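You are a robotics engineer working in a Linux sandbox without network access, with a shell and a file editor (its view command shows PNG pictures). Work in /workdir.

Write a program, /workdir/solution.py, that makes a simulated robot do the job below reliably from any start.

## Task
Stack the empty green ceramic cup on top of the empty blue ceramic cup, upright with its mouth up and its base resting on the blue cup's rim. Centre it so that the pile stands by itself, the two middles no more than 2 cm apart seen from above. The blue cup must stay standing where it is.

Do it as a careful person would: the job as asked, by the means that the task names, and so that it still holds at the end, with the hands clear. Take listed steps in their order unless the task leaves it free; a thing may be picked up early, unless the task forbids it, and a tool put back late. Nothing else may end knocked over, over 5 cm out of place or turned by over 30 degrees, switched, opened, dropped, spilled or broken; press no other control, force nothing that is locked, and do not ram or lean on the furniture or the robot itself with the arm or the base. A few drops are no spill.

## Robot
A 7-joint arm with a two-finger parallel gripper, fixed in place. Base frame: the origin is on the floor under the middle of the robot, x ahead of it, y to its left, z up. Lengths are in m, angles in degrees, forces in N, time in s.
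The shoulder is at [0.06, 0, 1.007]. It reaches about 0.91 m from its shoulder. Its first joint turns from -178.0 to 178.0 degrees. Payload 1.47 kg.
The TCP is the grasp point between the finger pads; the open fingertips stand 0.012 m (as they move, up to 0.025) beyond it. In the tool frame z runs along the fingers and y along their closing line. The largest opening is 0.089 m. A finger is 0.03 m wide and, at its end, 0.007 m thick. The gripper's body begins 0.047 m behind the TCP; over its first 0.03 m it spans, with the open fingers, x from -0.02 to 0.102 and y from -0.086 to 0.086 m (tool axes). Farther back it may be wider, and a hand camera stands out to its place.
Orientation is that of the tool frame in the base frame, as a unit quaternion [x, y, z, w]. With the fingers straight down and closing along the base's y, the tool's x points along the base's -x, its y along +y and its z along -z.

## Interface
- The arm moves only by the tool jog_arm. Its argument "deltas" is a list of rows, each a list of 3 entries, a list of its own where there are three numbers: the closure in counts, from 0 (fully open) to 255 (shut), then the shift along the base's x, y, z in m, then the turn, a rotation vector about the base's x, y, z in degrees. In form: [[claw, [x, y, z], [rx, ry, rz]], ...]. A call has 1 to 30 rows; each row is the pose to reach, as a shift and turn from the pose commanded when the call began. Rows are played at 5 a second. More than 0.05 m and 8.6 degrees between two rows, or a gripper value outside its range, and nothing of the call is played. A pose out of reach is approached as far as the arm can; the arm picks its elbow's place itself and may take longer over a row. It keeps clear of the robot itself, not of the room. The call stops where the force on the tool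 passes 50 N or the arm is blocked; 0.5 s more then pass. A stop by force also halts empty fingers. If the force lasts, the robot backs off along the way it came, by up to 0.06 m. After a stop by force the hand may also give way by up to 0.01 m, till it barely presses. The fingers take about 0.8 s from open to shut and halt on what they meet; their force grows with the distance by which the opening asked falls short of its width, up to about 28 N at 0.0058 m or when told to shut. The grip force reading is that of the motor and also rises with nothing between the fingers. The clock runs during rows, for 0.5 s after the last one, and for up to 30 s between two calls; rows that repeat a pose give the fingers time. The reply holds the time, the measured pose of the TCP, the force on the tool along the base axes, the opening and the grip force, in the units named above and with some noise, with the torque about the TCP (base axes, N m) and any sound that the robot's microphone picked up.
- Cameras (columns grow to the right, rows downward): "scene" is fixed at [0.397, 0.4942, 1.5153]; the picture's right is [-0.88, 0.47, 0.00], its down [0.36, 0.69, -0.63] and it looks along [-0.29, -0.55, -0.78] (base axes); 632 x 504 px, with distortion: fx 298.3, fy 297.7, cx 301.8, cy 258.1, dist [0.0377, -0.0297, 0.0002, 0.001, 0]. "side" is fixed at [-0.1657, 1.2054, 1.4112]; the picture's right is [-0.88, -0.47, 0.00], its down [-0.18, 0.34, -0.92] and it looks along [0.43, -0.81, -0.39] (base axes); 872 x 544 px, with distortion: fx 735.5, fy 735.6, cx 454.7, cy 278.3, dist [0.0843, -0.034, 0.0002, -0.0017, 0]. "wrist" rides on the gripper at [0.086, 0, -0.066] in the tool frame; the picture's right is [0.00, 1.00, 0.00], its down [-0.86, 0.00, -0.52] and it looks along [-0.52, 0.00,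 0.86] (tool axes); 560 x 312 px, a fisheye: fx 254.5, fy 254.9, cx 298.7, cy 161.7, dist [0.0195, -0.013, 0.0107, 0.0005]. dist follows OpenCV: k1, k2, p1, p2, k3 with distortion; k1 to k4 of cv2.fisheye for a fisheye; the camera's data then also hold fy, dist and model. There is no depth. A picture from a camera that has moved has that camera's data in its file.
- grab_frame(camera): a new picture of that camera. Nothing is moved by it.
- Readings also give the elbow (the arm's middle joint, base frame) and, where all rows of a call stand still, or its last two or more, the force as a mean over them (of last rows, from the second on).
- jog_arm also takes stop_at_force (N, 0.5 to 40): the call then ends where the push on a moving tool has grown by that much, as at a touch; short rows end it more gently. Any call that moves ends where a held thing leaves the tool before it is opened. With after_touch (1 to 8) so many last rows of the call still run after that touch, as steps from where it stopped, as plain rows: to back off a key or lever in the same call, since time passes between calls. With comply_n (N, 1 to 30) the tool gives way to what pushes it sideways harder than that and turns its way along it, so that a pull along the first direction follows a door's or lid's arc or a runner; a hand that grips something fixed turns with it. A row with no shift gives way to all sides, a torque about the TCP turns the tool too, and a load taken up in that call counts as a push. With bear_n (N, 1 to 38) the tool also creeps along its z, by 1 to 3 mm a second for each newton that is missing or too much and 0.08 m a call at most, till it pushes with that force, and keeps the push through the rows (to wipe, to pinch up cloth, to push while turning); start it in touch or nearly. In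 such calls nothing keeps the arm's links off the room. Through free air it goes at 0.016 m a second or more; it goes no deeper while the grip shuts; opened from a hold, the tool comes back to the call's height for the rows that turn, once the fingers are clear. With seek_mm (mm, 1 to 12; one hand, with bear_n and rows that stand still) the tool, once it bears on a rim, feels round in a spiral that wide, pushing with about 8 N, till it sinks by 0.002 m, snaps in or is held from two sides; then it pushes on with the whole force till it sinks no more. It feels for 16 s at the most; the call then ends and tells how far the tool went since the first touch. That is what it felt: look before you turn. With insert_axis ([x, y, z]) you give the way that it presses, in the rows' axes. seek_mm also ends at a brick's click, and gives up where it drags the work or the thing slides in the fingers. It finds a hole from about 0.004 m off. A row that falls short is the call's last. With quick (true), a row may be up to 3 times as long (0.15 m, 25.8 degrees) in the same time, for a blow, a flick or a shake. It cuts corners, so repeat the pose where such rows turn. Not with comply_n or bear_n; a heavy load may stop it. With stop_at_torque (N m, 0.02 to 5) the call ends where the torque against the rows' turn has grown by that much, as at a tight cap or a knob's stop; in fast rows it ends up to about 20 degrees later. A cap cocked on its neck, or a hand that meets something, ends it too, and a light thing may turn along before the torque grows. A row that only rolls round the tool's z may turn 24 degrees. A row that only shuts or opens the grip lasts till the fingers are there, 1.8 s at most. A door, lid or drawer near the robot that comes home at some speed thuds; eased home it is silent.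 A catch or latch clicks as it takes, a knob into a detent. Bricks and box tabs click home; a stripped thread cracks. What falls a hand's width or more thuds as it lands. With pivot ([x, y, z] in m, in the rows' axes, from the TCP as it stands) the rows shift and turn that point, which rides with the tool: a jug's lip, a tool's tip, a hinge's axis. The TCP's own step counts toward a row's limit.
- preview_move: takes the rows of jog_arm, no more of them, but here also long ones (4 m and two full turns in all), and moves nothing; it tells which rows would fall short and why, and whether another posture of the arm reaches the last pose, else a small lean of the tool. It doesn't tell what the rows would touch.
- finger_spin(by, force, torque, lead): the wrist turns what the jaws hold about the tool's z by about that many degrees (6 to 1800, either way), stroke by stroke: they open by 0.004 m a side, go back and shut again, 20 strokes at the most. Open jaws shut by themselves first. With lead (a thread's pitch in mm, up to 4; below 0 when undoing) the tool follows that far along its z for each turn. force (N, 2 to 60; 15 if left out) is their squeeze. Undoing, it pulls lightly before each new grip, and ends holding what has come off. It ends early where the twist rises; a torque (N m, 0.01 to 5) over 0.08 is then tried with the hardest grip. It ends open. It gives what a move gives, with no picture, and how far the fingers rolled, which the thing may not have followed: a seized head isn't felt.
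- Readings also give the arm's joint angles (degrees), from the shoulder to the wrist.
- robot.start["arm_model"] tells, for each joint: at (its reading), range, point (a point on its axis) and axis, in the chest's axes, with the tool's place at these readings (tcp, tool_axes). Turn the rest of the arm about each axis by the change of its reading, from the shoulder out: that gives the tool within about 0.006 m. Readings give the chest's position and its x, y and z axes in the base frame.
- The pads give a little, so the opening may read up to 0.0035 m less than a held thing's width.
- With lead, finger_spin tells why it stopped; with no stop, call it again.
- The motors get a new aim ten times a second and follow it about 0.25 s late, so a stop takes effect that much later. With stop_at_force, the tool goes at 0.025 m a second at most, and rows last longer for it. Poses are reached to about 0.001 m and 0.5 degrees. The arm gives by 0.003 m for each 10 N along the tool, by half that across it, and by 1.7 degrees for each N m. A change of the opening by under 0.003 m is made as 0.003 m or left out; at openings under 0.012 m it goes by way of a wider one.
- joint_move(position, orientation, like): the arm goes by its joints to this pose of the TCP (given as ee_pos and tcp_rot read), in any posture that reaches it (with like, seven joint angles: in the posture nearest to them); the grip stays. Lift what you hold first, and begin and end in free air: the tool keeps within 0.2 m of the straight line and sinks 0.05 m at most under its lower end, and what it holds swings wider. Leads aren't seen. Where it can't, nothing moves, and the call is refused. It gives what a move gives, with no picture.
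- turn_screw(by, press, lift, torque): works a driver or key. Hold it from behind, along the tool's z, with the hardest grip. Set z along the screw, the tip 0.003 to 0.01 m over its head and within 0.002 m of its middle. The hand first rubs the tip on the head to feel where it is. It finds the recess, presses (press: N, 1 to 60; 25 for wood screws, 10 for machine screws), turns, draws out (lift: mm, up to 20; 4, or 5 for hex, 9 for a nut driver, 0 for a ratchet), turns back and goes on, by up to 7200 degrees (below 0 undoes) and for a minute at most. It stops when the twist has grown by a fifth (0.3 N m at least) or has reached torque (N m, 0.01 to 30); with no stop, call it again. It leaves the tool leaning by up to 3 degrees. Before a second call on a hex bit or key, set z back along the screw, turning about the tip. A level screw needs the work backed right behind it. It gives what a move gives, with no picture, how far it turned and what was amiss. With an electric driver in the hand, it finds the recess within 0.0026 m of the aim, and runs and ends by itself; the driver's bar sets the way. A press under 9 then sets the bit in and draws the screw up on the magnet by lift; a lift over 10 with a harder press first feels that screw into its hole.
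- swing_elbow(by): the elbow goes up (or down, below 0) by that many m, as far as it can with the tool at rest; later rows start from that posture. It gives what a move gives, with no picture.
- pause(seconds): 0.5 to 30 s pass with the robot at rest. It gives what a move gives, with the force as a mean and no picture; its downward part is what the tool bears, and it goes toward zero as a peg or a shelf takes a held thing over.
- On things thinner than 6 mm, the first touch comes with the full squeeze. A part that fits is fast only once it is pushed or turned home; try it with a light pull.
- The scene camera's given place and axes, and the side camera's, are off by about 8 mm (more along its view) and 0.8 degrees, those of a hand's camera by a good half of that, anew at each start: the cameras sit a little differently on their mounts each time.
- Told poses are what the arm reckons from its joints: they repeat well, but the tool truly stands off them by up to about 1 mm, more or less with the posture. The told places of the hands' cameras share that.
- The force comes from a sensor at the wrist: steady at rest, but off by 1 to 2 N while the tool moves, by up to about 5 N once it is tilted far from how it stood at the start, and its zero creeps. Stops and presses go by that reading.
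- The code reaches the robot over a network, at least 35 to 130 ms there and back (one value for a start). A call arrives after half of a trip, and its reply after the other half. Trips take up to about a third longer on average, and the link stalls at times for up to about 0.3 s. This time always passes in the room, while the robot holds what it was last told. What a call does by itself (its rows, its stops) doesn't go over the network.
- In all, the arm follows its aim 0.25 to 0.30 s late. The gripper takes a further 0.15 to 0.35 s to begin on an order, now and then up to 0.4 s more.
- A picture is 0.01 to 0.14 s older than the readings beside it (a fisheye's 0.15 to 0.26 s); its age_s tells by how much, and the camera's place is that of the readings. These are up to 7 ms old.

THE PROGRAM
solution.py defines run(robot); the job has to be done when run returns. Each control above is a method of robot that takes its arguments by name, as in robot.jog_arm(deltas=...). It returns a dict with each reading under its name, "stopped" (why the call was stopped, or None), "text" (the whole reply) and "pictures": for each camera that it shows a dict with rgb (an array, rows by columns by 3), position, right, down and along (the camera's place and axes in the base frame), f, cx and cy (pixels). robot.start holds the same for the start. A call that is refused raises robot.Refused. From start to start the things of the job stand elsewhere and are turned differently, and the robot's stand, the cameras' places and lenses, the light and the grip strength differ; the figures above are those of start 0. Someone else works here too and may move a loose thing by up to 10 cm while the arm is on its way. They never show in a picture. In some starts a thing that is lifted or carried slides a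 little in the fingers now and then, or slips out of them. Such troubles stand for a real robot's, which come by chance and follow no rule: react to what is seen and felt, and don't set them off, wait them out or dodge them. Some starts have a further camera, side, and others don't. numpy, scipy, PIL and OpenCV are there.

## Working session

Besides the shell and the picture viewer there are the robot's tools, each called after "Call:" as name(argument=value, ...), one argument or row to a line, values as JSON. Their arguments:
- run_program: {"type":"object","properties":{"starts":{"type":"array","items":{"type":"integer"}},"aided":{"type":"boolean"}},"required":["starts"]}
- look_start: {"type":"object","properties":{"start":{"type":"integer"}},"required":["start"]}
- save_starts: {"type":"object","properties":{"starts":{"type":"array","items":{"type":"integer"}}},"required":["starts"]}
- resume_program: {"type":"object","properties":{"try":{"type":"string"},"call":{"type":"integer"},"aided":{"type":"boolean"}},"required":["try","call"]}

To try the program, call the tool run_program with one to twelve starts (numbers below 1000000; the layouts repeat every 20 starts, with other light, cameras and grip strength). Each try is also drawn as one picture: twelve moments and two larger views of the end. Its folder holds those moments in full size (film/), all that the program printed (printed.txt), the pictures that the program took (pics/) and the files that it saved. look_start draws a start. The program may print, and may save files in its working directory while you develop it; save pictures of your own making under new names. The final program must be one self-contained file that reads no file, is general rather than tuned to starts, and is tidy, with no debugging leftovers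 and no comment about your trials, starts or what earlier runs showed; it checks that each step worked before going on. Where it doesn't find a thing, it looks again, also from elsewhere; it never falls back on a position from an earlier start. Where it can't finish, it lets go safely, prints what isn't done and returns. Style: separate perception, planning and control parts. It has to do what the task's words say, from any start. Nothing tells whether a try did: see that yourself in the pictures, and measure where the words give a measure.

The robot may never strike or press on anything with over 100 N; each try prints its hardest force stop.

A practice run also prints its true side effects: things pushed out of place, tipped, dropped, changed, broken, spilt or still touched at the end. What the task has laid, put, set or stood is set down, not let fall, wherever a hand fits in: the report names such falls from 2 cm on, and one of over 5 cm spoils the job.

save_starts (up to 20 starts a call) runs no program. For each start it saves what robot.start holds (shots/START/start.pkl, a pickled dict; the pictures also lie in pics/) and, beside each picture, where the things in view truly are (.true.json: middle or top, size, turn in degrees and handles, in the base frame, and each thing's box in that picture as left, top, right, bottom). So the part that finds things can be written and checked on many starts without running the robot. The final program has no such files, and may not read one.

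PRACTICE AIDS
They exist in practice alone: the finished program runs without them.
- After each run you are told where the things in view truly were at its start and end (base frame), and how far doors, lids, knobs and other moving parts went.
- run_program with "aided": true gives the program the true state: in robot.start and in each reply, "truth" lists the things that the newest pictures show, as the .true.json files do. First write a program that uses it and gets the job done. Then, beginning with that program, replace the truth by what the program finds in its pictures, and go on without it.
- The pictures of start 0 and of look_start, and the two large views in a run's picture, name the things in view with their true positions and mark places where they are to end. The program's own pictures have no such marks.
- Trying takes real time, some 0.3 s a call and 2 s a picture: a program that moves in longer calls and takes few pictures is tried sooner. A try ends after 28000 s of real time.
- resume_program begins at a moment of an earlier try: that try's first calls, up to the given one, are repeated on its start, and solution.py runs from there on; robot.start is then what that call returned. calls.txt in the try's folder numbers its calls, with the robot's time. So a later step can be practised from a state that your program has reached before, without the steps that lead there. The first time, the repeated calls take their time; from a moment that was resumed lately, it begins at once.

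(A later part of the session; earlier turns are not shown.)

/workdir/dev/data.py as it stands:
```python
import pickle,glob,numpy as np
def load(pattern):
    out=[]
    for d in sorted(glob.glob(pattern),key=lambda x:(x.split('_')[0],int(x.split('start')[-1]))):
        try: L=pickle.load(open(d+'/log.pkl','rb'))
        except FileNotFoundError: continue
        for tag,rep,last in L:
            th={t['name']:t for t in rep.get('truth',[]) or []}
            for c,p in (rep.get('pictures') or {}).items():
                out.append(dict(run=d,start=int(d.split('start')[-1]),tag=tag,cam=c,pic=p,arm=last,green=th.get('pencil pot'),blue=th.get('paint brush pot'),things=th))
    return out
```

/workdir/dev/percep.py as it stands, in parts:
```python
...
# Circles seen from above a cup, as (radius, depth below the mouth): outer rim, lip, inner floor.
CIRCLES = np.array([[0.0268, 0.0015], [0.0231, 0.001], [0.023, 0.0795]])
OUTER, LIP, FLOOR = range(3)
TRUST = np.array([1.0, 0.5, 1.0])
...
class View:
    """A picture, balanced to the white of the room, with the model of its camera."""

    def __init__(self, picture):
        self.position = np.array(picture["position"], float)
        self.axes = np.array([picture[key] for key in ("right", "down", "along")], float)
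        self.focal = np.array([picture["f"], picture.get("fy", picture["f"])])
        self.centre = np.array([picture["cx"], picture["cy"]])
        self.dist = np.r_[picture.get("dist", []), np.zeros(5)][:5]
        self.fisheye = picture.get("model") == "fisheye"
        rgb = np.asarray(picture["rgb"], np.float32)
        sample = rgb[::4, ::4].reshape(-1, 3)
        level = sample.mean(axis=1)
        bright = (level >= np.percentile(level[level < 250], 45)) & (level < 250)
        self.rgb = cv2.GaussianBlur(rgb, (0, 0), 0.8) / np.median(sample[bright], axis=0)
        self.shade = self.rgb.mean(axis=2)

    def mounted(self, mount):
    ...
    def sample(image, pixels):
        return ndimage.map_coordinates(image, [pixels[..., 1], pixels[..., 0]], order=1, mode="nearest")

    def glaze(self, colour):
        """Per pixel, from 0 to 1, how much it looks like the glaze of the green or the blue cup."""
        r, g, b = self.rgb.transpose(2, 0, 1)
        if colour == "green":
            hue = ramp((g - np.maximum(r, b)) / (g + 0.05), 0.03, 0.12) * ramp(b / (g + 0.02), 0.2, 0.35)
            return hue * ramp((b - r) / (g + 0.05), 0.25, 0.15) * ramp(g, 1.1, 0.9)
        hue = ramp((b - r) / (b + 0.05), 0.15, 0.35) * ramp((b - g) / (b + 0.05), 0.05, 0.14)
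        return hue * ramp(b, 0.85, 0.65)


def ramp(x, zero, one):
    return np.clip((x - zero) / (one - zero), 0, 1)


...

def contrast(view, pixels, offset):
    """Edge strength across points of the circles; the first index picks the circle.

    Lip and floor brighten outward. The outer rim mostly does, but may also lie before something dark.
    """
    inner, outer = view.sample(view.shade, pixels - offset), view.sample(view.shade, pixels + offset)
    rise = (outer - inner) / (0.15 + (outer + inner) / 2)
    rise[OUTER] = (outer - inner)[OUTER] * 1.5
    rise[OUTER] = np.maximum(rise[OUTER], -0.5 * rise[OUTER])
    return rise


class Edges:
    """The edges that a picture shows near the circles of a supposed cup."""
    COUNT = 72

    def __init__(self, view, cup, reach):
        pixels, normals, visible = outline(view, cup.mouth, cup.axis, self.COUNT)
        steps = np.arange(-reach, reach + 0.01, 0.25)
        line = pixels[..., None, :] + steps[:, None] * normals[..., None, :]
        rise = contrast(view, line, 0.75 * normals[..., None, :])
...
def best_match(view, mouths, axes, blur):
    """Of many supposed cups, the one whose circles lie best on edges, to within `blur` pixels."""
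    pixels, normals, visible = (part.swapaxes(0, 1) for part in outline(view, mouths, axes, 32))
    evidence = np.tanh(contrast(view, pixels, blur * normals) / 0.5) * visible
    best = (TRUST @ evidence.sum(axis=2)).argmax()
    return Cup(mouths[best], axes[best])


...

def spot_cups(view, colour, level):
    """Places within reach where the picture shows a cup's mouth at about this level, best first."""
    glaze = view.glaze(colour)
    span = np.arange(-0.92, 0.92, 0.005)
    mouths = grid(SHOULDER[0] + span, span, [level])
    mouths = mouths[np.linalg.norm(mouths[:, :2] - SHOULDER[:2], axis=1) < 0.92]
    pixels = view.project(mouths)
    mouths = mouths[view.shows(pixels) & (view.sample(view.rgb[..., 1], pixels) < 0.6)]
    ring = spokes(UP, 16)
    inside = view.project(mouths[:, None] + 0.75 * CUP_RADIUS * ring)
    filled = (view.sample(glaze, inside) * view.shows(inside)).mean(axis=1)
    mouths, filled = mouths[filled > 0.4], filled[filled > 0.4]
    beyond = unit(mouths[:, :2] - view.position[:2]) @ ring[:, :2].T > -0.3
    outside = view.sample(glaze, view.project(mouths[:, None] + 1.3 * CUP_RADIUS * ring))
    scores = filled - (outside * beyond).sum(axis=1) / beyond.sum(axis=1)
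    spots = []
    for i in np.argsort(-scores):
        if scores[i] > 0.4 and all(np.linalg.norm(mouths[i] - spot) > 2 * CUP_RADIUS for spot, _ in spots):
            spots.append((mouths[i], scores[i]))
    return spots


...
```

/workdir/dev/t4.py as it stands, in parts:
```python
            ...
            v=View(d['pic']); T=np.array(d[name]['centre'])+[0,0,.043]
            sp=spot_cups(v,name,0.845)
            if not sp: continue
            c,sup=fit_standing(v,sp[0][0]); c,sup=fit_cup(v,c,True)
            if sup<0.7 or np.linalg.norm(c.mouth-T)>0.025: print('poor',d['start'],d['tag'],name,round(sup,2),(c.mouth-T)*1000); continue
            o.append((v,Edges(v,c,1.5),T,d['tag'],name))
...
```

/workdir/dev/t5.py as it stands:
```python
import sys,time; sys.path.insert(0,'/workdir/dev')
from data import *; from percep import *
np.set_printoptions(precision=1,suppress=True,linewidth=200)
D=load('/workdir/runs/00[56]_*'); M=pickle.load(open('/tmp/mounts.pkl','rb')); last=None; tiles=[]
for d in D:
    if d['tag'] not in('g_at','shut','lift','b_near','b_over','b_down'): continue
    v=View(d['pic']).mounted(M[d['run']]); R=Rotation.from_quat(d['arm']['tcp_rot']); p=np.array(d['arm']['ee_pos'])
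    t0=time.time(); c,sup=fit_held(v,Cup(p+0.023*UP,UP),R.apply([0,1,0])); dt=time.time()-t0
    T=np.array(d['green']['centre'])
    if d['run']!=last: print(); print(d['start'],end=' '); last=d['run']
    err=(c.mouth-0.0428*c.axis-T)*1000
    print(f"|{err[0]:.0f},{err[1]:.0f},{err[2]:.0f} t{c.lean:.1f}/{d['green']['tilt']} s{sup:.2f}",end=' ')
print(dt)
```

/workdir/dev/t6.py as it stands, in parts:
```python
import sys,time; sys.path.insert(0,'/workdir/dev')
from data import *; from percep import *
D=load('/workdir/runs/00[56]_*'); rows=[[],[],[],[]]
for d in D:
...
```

View /tmp/m.png

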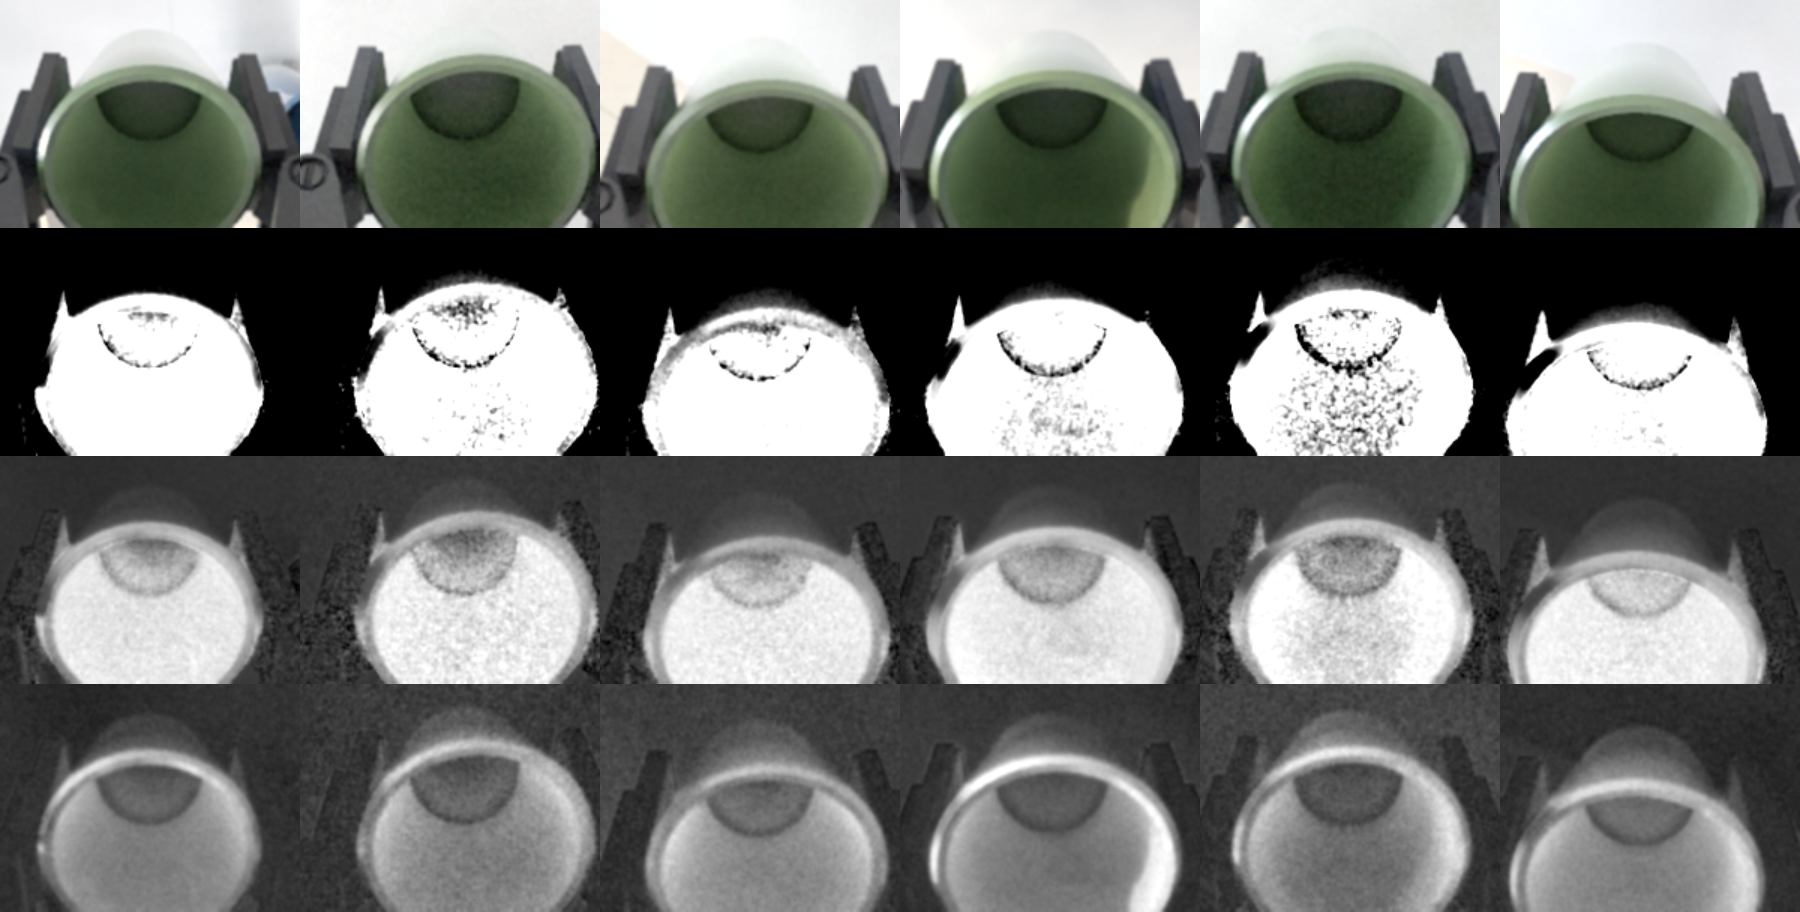

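```bash
cd /workdir; python3 - <<'E'
s=open('dev/percep.py').read()
s=s.replace('''    """A picture, balanced to the white of the room, with the model of its camera."""

    def __init__(self, picture):''','''    """A picture with the model of its camera, balanced to white and read for one cup's colour."""

    def __init__(self, picture, colour):''')
s=s.replace("""        self.shade = self.rgb.mean(axis=2)
""","""        self.colour = colour
        self.shade = self.rgb.mean(axis=2)
        r, g, b = self.rgb.transpose(2, 0, 1)
        self.tint = (g - (r + b) / 2) / (g + 0.1) if colour == "green" else 0.5 * (b - r) / (b + 0.1)
        self.near_tint = ramp(cv2.dilate(cv2.blur(self.tint, (3, 3)), np.ones((5, 5))), 0.04, 0.1)
""")
s=s.replace('''    def glaze(self, colour):
        """Per pixel, from 0 to 1, how much it looks like the glaze of the green or the blue cup."""''','''    def glaze(self):
        """Per pixel, from 0 to 1, how much it looks like the cup's glaze."""''').replace('        if colour == "green":\n            hue','        if self.colour == "green":\n            hue')
s=s.replace("def spot_cups(view, colour, level)","def spot_cups(view, level)").replace("view.glaze(colour)","view.glaze()")
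a=s.index('def contrast'); b=s.index('class Edges')
s=s[:a]+'''def contrast(view, pixels, offset):
    """Edge strength across points of the circles; the first index picks the circle.

    Going outward, each circle gets brighter; the tint fades at rim and lip, and sets in round the floor.
    """
    inner, outer = view.sample(view.shade, pixels - offset), view.sample(view.shade, pixels + offset)
    brighter = (outer - inner) / (0.15 + (outer + inner) / 2)
    brighter[OUTER] = np.maximum(outer - inner, 0)[OUTER]
    paler = view.sample(view.tint, pixels - offset) - view.sample(view.tint, pixels + offset)
    paler[FLOOR] *= -1
    return (brighter + 2.5 * paler) * view.sample(view.near_tint, pixels)


'''+s[b:]
open('dev/percep.py','w').write(s)
E
sed -i "s/View(d\['pic'\])/View(d['pic'],'green')/" dev/t5.py
sed -i "s/View(d\['pic'\])/View(d['pic'],name)/; s/spot_cups(v,name,0.845)/spot_cups(v,0.845)/; s/sup<0.7 or np.linalg.norm(c.mouth-T)>0.025/sup<0.7 or np.linalg.norm(c.mouth-T)>0.025 or d['tag']=='over'/; s/print('poor'/d['tag']=='over' or print('poor'/" dev/t4.py; python3 dev/t4.py;  python3 dev/t5.py
```

```text
poor 3 g_low green 0.59 [ 0.19 -0.08 -6.78]
[26.8   1.5  23.17  1.   22.62 78.54] 0.17707336492273748
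[26.78  1.5  23.16  1.   22.59 78.5 ] 0.08016666747233336
[26.77  1.5  23.15  1.   22.58 78.48] 0.033245810908852216
[26.77  1.49 23.15  1.01 22.58 78.48] 0.01383223724435252
mount mean [-0.49  1.18  0.49 -0.3   0.22  0.  ] std [2.63 2.45 6.45 0.5  0.38 1.72] max [ 6.03  6.71 16.28  1.18  0.97  6.01]

1 |-0,-2,-1 t0.1/0 s0.88 |-1,-3,-8 t1.3/0 s0.56 |-1,-2,-8 t1.5/0 s0.57 |-2,-2,-8 t1.6/0 s0.55 |-2,-1,-7 t1.6/1 s0.55 |-2,-2,-8 t1.4/0 s0.55 
2 |0,-0,1 t0.1/0 s0.93 |-1,-3,-7 t1.3/0 s0.57 |-3,-2,24 t6.9/0 s0.17 |60,-334,128 t26.0/0 s0.00 |100,-304,114 t26.0/0 s0.00 
3 |-0,-1,-1 t0.2/0 s0.98 |-2,-1,-8 t1.2/0 s0.58 |-1,-2,-8 t0.9/0 s0.59 |-2,-1,-9 t1.2/0 s0.58 |-2,-1,-8 t1.3/0 s0.61 |-11,-3,-11 t12.1/0 s0.43 
4 |-8,-13,-46 t13.6/0 s0.38 |-6,-11,-49 t10.8/0 s0.36 |-1,-2,-7 t1.4/0 s0.60 |0,-1,1 t0.2/0 s0.78 |0,-0,1 t0.0/0 s0.81 |-0,-0,-0 t0.2/0 s0.75 
5 |1,0,0 t0.1/0 s0.94 |1,0,-1 t0.1/0 s0.78 |-2,-1,-8 t1.2/0 s0.58 |0,-1,-0 t0.5/0 s0.75 |-2,-1,-8 t1.4/0 s0.65 |-2,-1,-8 t1.7/0 s0.61 
7 |-0,-2,-4 t1.3/0 s0.64 |-1,-3,-8 t1.4/0 s0.60 |-1,-2,-8 t1.6/1 s0.61 |-3,-0,-8 t1.6/0 s0.67 |-3,-0,-7 t1.6/0 s0.59 |-3,-0,-8 t1.5/0 s0.59 
8 |1,0,0 t0.3/0 s0.90 |-0,-1,-8 t1.3/0 s0.61 |-1,-2,-8 t1.5/0 s0.62 |-1,-0,-8 t1.6/0 s0.65 |-2,-2,-9 t1.3/0 s0.59 |-2,-1,-9 t1.6/0 s0.61 
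9 |-16,-16,-53 t14.9/0 s0.37 |-16,-15,-52 t14.9/0 s0.30 |-14,-15,-44 t14.9/0 s0.33 |-13,-2,-49 t9.5/0 s0.30 |-13,-2,-50 t9.6/0 s0.24 |-21,-3,-50 t14.7/0 s0.36 
10 |-1,-2,-7 t1.1/0 s0.54 |-1,-2,-8 t1.2/0 s0.52 |-1,-3,-8 t1.5/0 s0.56 |-3,-1,-8 t1.0/0 s0.56 |-3,-1,-6 t0.8/0 s0.60 |-3,0,-7 t1.2/0 s0.63 
11 |0,1,1 t0.1/0 s0.95 |-1,-1,-8 t1.3/0 s0.65 |-1,-2,-7 t1.1/0 s0.55 |1,0,0 t0.4/0 s0.84 |0,-0,0 t0.4/0 s0.83 |0,-0,-0 t0.2/0 s0.85 
12 |-1,-1,-1 t0.5/0 s0.57 |-1,-3,-8 t1.4/0 s0.57 |-2,-3,-9 t1.8/1 s0.52 |-3,-1,-7 t1.4/1 s0.59 |-2,-2,-7 t1.6/0 s0.58 |-3,-2,-8 t1.6/0 s0.61 
13 |1,1,2 t0.1/0 s0.96 |1,1,1 t0.1/0 s0.79 |-0,-1,-6 t1.6/0 s0.61 |1,1,1 t0.3/0 s0.81 |2,0,1 t0.5/0 s0.80 |1,1,1 t0.3/0 s0.85 
14 |-1,1,1 t0.2/0 s0.93 |-14,-13,-56 t14.1/0 s0.33 |-2,-1,-7 t1.3/0 s0.58 |-0,-0,0 t0.5/0 s0.82 |1,-0,1 t0.2/0 s0.79 |0,-0,-0 t0.4/0 s0.79 
15 |-1,-3,-12 t1.8/0 s0.45 |-0,-2,-8 t1.3/0 s0.52 |1,-3,-10 t1.7/0 s0.50 |1,-1,-1 t2.5/3 s0.82 |-1,-2,-8 t1.4/3 s0.59 |1,-1,-0 t1.2/1 s0.81 
16 |-7,-16,-48 t14.6/0 s0.33 |-6,-16,-49 t15.1/0 s0.30 |1,-1,1 t0.9/1 s0.95 |-0,-1,1 t1.0/1 s0.87 |-0,-1,0 t1.5/2 s0.90 |-0,-1,0 t1.4/2 s0.91 
17 |-0,1,0 t0.1/0 s0.90 |-0,0,-0 t0.1/0 s0.76 |-0,1,-0 t0.6/0 s0.83 |0,1,-1 t0.6/0 s0.80 |1,0,-0 t0.3/0 s0.83 |-1,-1,-8 t1.8/0 s0.61 
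18 |-0,1,1 t0.1/0 s0.90 |-1,1,0 t0.0/0 s0.79 |-2,-2,-6 t1.8/1 s0.56 |152,142,586 t14.2/60 s0.00 |124,231,888 t26.0/90 s0.00 
19 |0,-0,1 t0.0/0 s0.87 |1,0,0 t0.1/0 s0.73 |-1,-1,-7 t1.2/1 s0.49 |1,1,1 t0.8/1 s0.71 |1,-0,0 t0.8/1 s0.74 |-1,-1,-7 t1.5/0 s0.50 
22 |-2,-3,-8 t1.6/0 s0.57 |-1,-3,-9 t1.5/0 s0.59 |-1,-3,-8 t1.5/0 s0.58 |-3,-2,-9 t1.9/0 s0.59 |-2,-3,-8 t1.3/0 s0.58 |-10,-8,-11 t13.4/0 s0.42 
28 |-2,-3,-8 t1.4/0 s0.56 |-2,-3,-9 t1.4/0 s0.54 |-1,-2,-7 t1.3/0 s0.58 |-3,-1,-10 t1.7/0 s0.55 |-4,-1,-14 t2.2/0 s0.44 |-10,-2,2 t14.2/0 s0.52 
46 |-0,-2,-4 t0.9/0 s0.62 |-1,-2,-8 t1.3/0 s0.58 |-1,-3,-8 t1.7/0 s0.65 |-3,-1,-9 t1.8/0 s0.59 |-2,-1,-9 t1.7/0 s0.62 |-3,-1,-10 t1.5/0 s0.60 
67 |-0,0,-5 t1.4/0 s0.58 |-1,0,-8 t1.5/0 s0.54 |-1,-0,-7 t1.7/1 s0.52 |-2,1,-7 t1.6/0 s0.52 |0,2,1 t0.9/1 s0.76 |-1,1,-7 t2.0/1 s0.52 0.11403465270996094
```

```bash
cd /workdir; python3 - <<'E'
s=open('dev/percep.py').read()
s=s.replace("CIRCLES = np.array([[0.0268, 0.0015], [0.0231, 0.001], [0.023, 0.0795]])","CIRCLES = np.array([[0.0268, 0.0015], [0.0231, 0.001], [0.0226, 0.0785]])")
s=s.replace("""        self.near_tint = ramp(cv2.dilate(cv2.blur(self.tint, (3, 3)), np.ones((5, 5))), 0.04, 0.1)
""","""        smooth, around = cv2.blur(self.tint, (3, 3)), np.ones((7, 7))
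        self.near_tint = ramp(cv2.dilate(smooth, around), 0.04, 0.1)
        self.near_plain = ramp(cv2.erode(smooth, around), 0.11, 0.06)
""")
s=s.replace("""    return (brighter + 2.5 * paler) * view.sample(view.near_tint, pixels)
""","""    strength = (brighter + 2.5 * paler) * view.sample(view.near_tint, pixels)
    borders_plain = view.sample(view.near_plain, pixels[[OUTER, FLOOR]])
    strength[OUTER] *= borders_plain[0]
    return strength
""").replace("""    borders_plain = view.sample(view.near_plain, pixels[[OUTER, FLOOR]])
    strength[OUTER] *= borders_plain[0]
""","""    strength[OUTER] *= view.sample(view.near_plain, pixels[OUTER])
""")
s=s.replace("""    best = (TRUST @ evidence.sum(axis=2)).argmax()""","""    best = (TRUST @ (evidence.sum(axis=2) / np.maximum(visible.sum(axis=2), 12))).argmax()""")
open('dev/percep.py','w').write(s)
E
python3 dev/t5.py
```

```text
1 |-0,-2,-1 t0.2/0 s0.87 |0,-1,-1 t0.0/0 s0.77 |0,-1,-0 t0.5/0 s0.83 |0,-1,-0 t0.4/0 s0.81 |0,-0,-0 t0.6/1 s0.82 |0,-1,-1 t0.3/0 s0.77 
2 |0,-0,1 t0.1/0 s0.93 |0,-0,0 t0.1/0 s0.79 |1,-1,1 t0.3/0 s0.38 |60,-334,128 t26.0/0 s0.00 |100,-304,114 t26.0/0 s0.00 
3 |0,-1,-1 t0.2/0 s0.98 |0,0,-1 t0.1/0 s0.84 |0,-0,0 t0.4/0 s0.83 |0,-0,-1 t0.1/0 s0.79 |0,0,0 t0.1/0 s0.83 |0,-0,-0 t0.2/0 s0.77 
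4 |0,-1,0 t0.1/0 s0.92 |0,-1,-0 t0.3/0 s0.80 |-0,-0,0 t0.1/0 s0.83 |0,-1,1 t0.1/0 s0.76 |0,-0,1 t0.1/0 s0.84 |-0,-0,-0 t0.2/0 s0.75 
5 |1,0,0 t0.1/0 s0.94 |1,0,-0 t0.1/0 s0.77 |0,1,0 t0.1/0 s0.77 |0,-1,-0 t0.4/0 s0.74 |-0,0,1 t0.1/0 s0.76 |0,-0,-0 t0.4/0 s0.74 
7 |-0,2,4 t0.9/0 s0.63 |-1,1,2 t0.2/0 s0.69 |-1,1,1 t0.5/1 s0.76 |-1,2,1 t0.4/0 s0.72 |-1,2,1 t0.4/0 s0.76 |-0,2,0 t0.2/0 s0.74 
8 |1,0,0 t0.3/0 s0.91 |1,0,-0 t0.1/0 s0.82 |1,-0,-0 t0.3/0 s0.83 |1,0,0 t0.3/0 s0.83 |1,-1,-0 t0.4/0 s0.83 |1,-0,-0 t0.3/0 s0.81 
9 |-1,1,2 t1.8/0 s0.50 |-1,1,3 t1.7/0 s0.50 |-1,1,3 t1.7/0 s0.52 |-3,2,-4 t1.4/0 s0.61 |0,2,3 t1.6/0 s0.52 |-0,2,3 t1.6/0 s0.52 
10 |0,0,2 t0.1/0 s0.94 |0,1,1 t0.2/0 s0.81 |0,1,3 t0.3/0 s0.78 |1,-0,1 t0.6/0 s0.71 |0,-0,2 t0.6/0 s0.69 |0,1,1 t0.3/0 s0.69 
11 |0,1,1 t0.1/0 s0.95 |0,1,-0 t0.0/0 s0.87 |0,0,1 t0.3/0 s0.84 |1,0,0 t0.3/0 s0.85 |0,-0,0 t0.3/0 s0.85 |0,-0,0 t0.2/0 s0.85 
12 |-1,0,1 t0.3/0 s0.84 |0,0,2 t0.2/0 s0.66 |-0,0,1 t0.5/1 s0.84 |-1,0,1 t0.5/1 s0.76 |-1,-0,1 t0.4/0 s0.77 |-1,0,1 t0.4/0 s0.77 
13 |1,1,2 t0.2/0 s0.95 |1,1,1 t0.1/0 s0.79 |1,1,2 t0.5/0 s0.77 |1,1,1 t0.4/0 s0.83 |2,0,1 t0.5/0 s0.78 |1,1,1 t0.4/0 s0.84 
14 |-1,1,1 t0.2/0 s0.93 |0,1,0 t0.1/0 s0.82 |-0,0,0 t0.4/0 s0.85 |-0,0,1 t0.5/0 s0.80 |1,-0,1 t0.2/0 s0.81 |0,-0,0 t0.5/0 s0.79 
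15 |1,2,3 t0.7/0 s0.65 |1,0,-0 t0.2/0 s0.77 |2,0,-0 t0.1/0 s0.80 |1,-1,-0 t2.6/3 s0.81 |1,-1,-0 t2.5/3 s0.79 |1,-1,-0 t1.2/1 s0.80 
16 |0,0,4 t1.0/0 s0.58 |1,-1,1 t0.1/0 s0.72 |1,-1,1 t0.9/1 s0.96 |-0,-1,1 t1.1/1 s0.91 |-0,-1,0 t1.5/2 s0.89 |-0,-1,0 t1.5/2 s0.90 
17 |-0,1,0 t0.1/0 s0.90 |-0,0,-0 t0.1/0 s0.75 |-0,1,-0 t0.6/0 s0.83 |0,1,-1 t0.6/0 s0.81 |1,0,-0 t0.2/0 s0.83 |0,1,-0 t0.2/0 s0.78 
18 |-0,1,1 t0.1/0 s0.91 |-1,1,0 t0.1/0 s0.78 |-1,0,1 t0.7/1 s0.83 |152,141,585 t14.4/60 s0.00 |124,231,888 t26.0/90 s0.00 
19 |0,-0,1 t0.1/0 s0.87 |1,0,0 t0.1/0 s0.73 |0,-0,1 t0.7/1 s0.75 |1,1,1 t0.8/1 s0.73 |1,-0,0 t0.7/1 s0.76 |0,-0,0 t0.4/0 s0.74 
22 |-0,-0,0 t0.3/0 s0.94 |1,-1,-0 t0.2/0 s0.83 |0,-0,0 t0.6/0 s0.80 |-0,-0,-0 t0.7/0 s0.78 |-0,-1,-0 t0.1/0 s0.80 |-5,-4,2 t8.6/0 s0.56 
28 |1,1,4 t0.9/0 s0.67 |0,0,3 t0.5/0 s0.60 |0,-0,1 t0.1/0 s0.72 |0,-0,1 t0.5/0 s0.70 |1,-0,1 t0.2/0 s0.75 |1,-0,1 t0.3/0 s0.63 
46 |0,-0,-0 t0.3/0 s0.88 |1,1,1 t0.1/0 s0.75 |0,1,2 t0.5/0 s0.75 |1,-0,1 t0.4/0 s0.74 |1,-0,1 t0.4/0 s0.73 |1,0,0 t0.1/0 s0.75 
67 |0,2,1 t0.2/0 s0.89 |-0,2,0 t0.3/0 s0.73 |-0,2,1 t0.8/1 s0.76 |-0,2,1 t0.2/0 s0.79 |0,2,1 t0.9/1 s0.79 |1,2,0 t0.8/1 s0.76 0.12899518013000488
```

```bash
cd /workdir; cat > dev/t7.py <<'E'
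import sys,time; sys.path.insert(0,'/workdir/dev')
from data import *; from percep import *
D=load('/workdir/runs/00[56]_*'); M=pickle.load(open('/tmp/mounts.pkl','rb')); tiles=[]
for d in D:
    if d['tag']!='over' or d['start']>19: continue
    v=View(d['pic'],'green')
    rgb=cv2.GaussianBlur(v.rgb,(0,0),1.0); sh=rgb.mean(2)
    chroma=np.linalg.norm(rgb-sh[...,None],axis=2)/(sh+0.1)
    l=np.log(rgb+0.1); gx,gy=np.gradient(l,axis=(1,0)); grad=np.sqrt(gx**2+gy**2).max(2)
    im=(v.rgb[...,::-1].clip(0,1.3)/1.3*255).astype(np.uint8).copy()
    im[grad>0.02]=(0,255,255); im[grad>0.035]=(0,0,255); im[(chroma>0.15)]=(255,0,255); im[(sh<0.4)]=(0,0,0)
    cv2.putText(im,str(d['start']),(25,45),0,0.8,(0,0,255),2)
    tiles.append(cv2.resize(im,None,fx=0.8,fy=0.8,interpolation=cv2.INTER_AREA))
while len(tiles)%4: tiles.append(tiles[0]*0)
cv2.imwrite('/tmp/m.png',np.vstack([np.hstack(tiles[i:i+4]) for i in range(0,len(tiles),4)]))
E
python3 dev/t7.py
```

```text
(no output)
```

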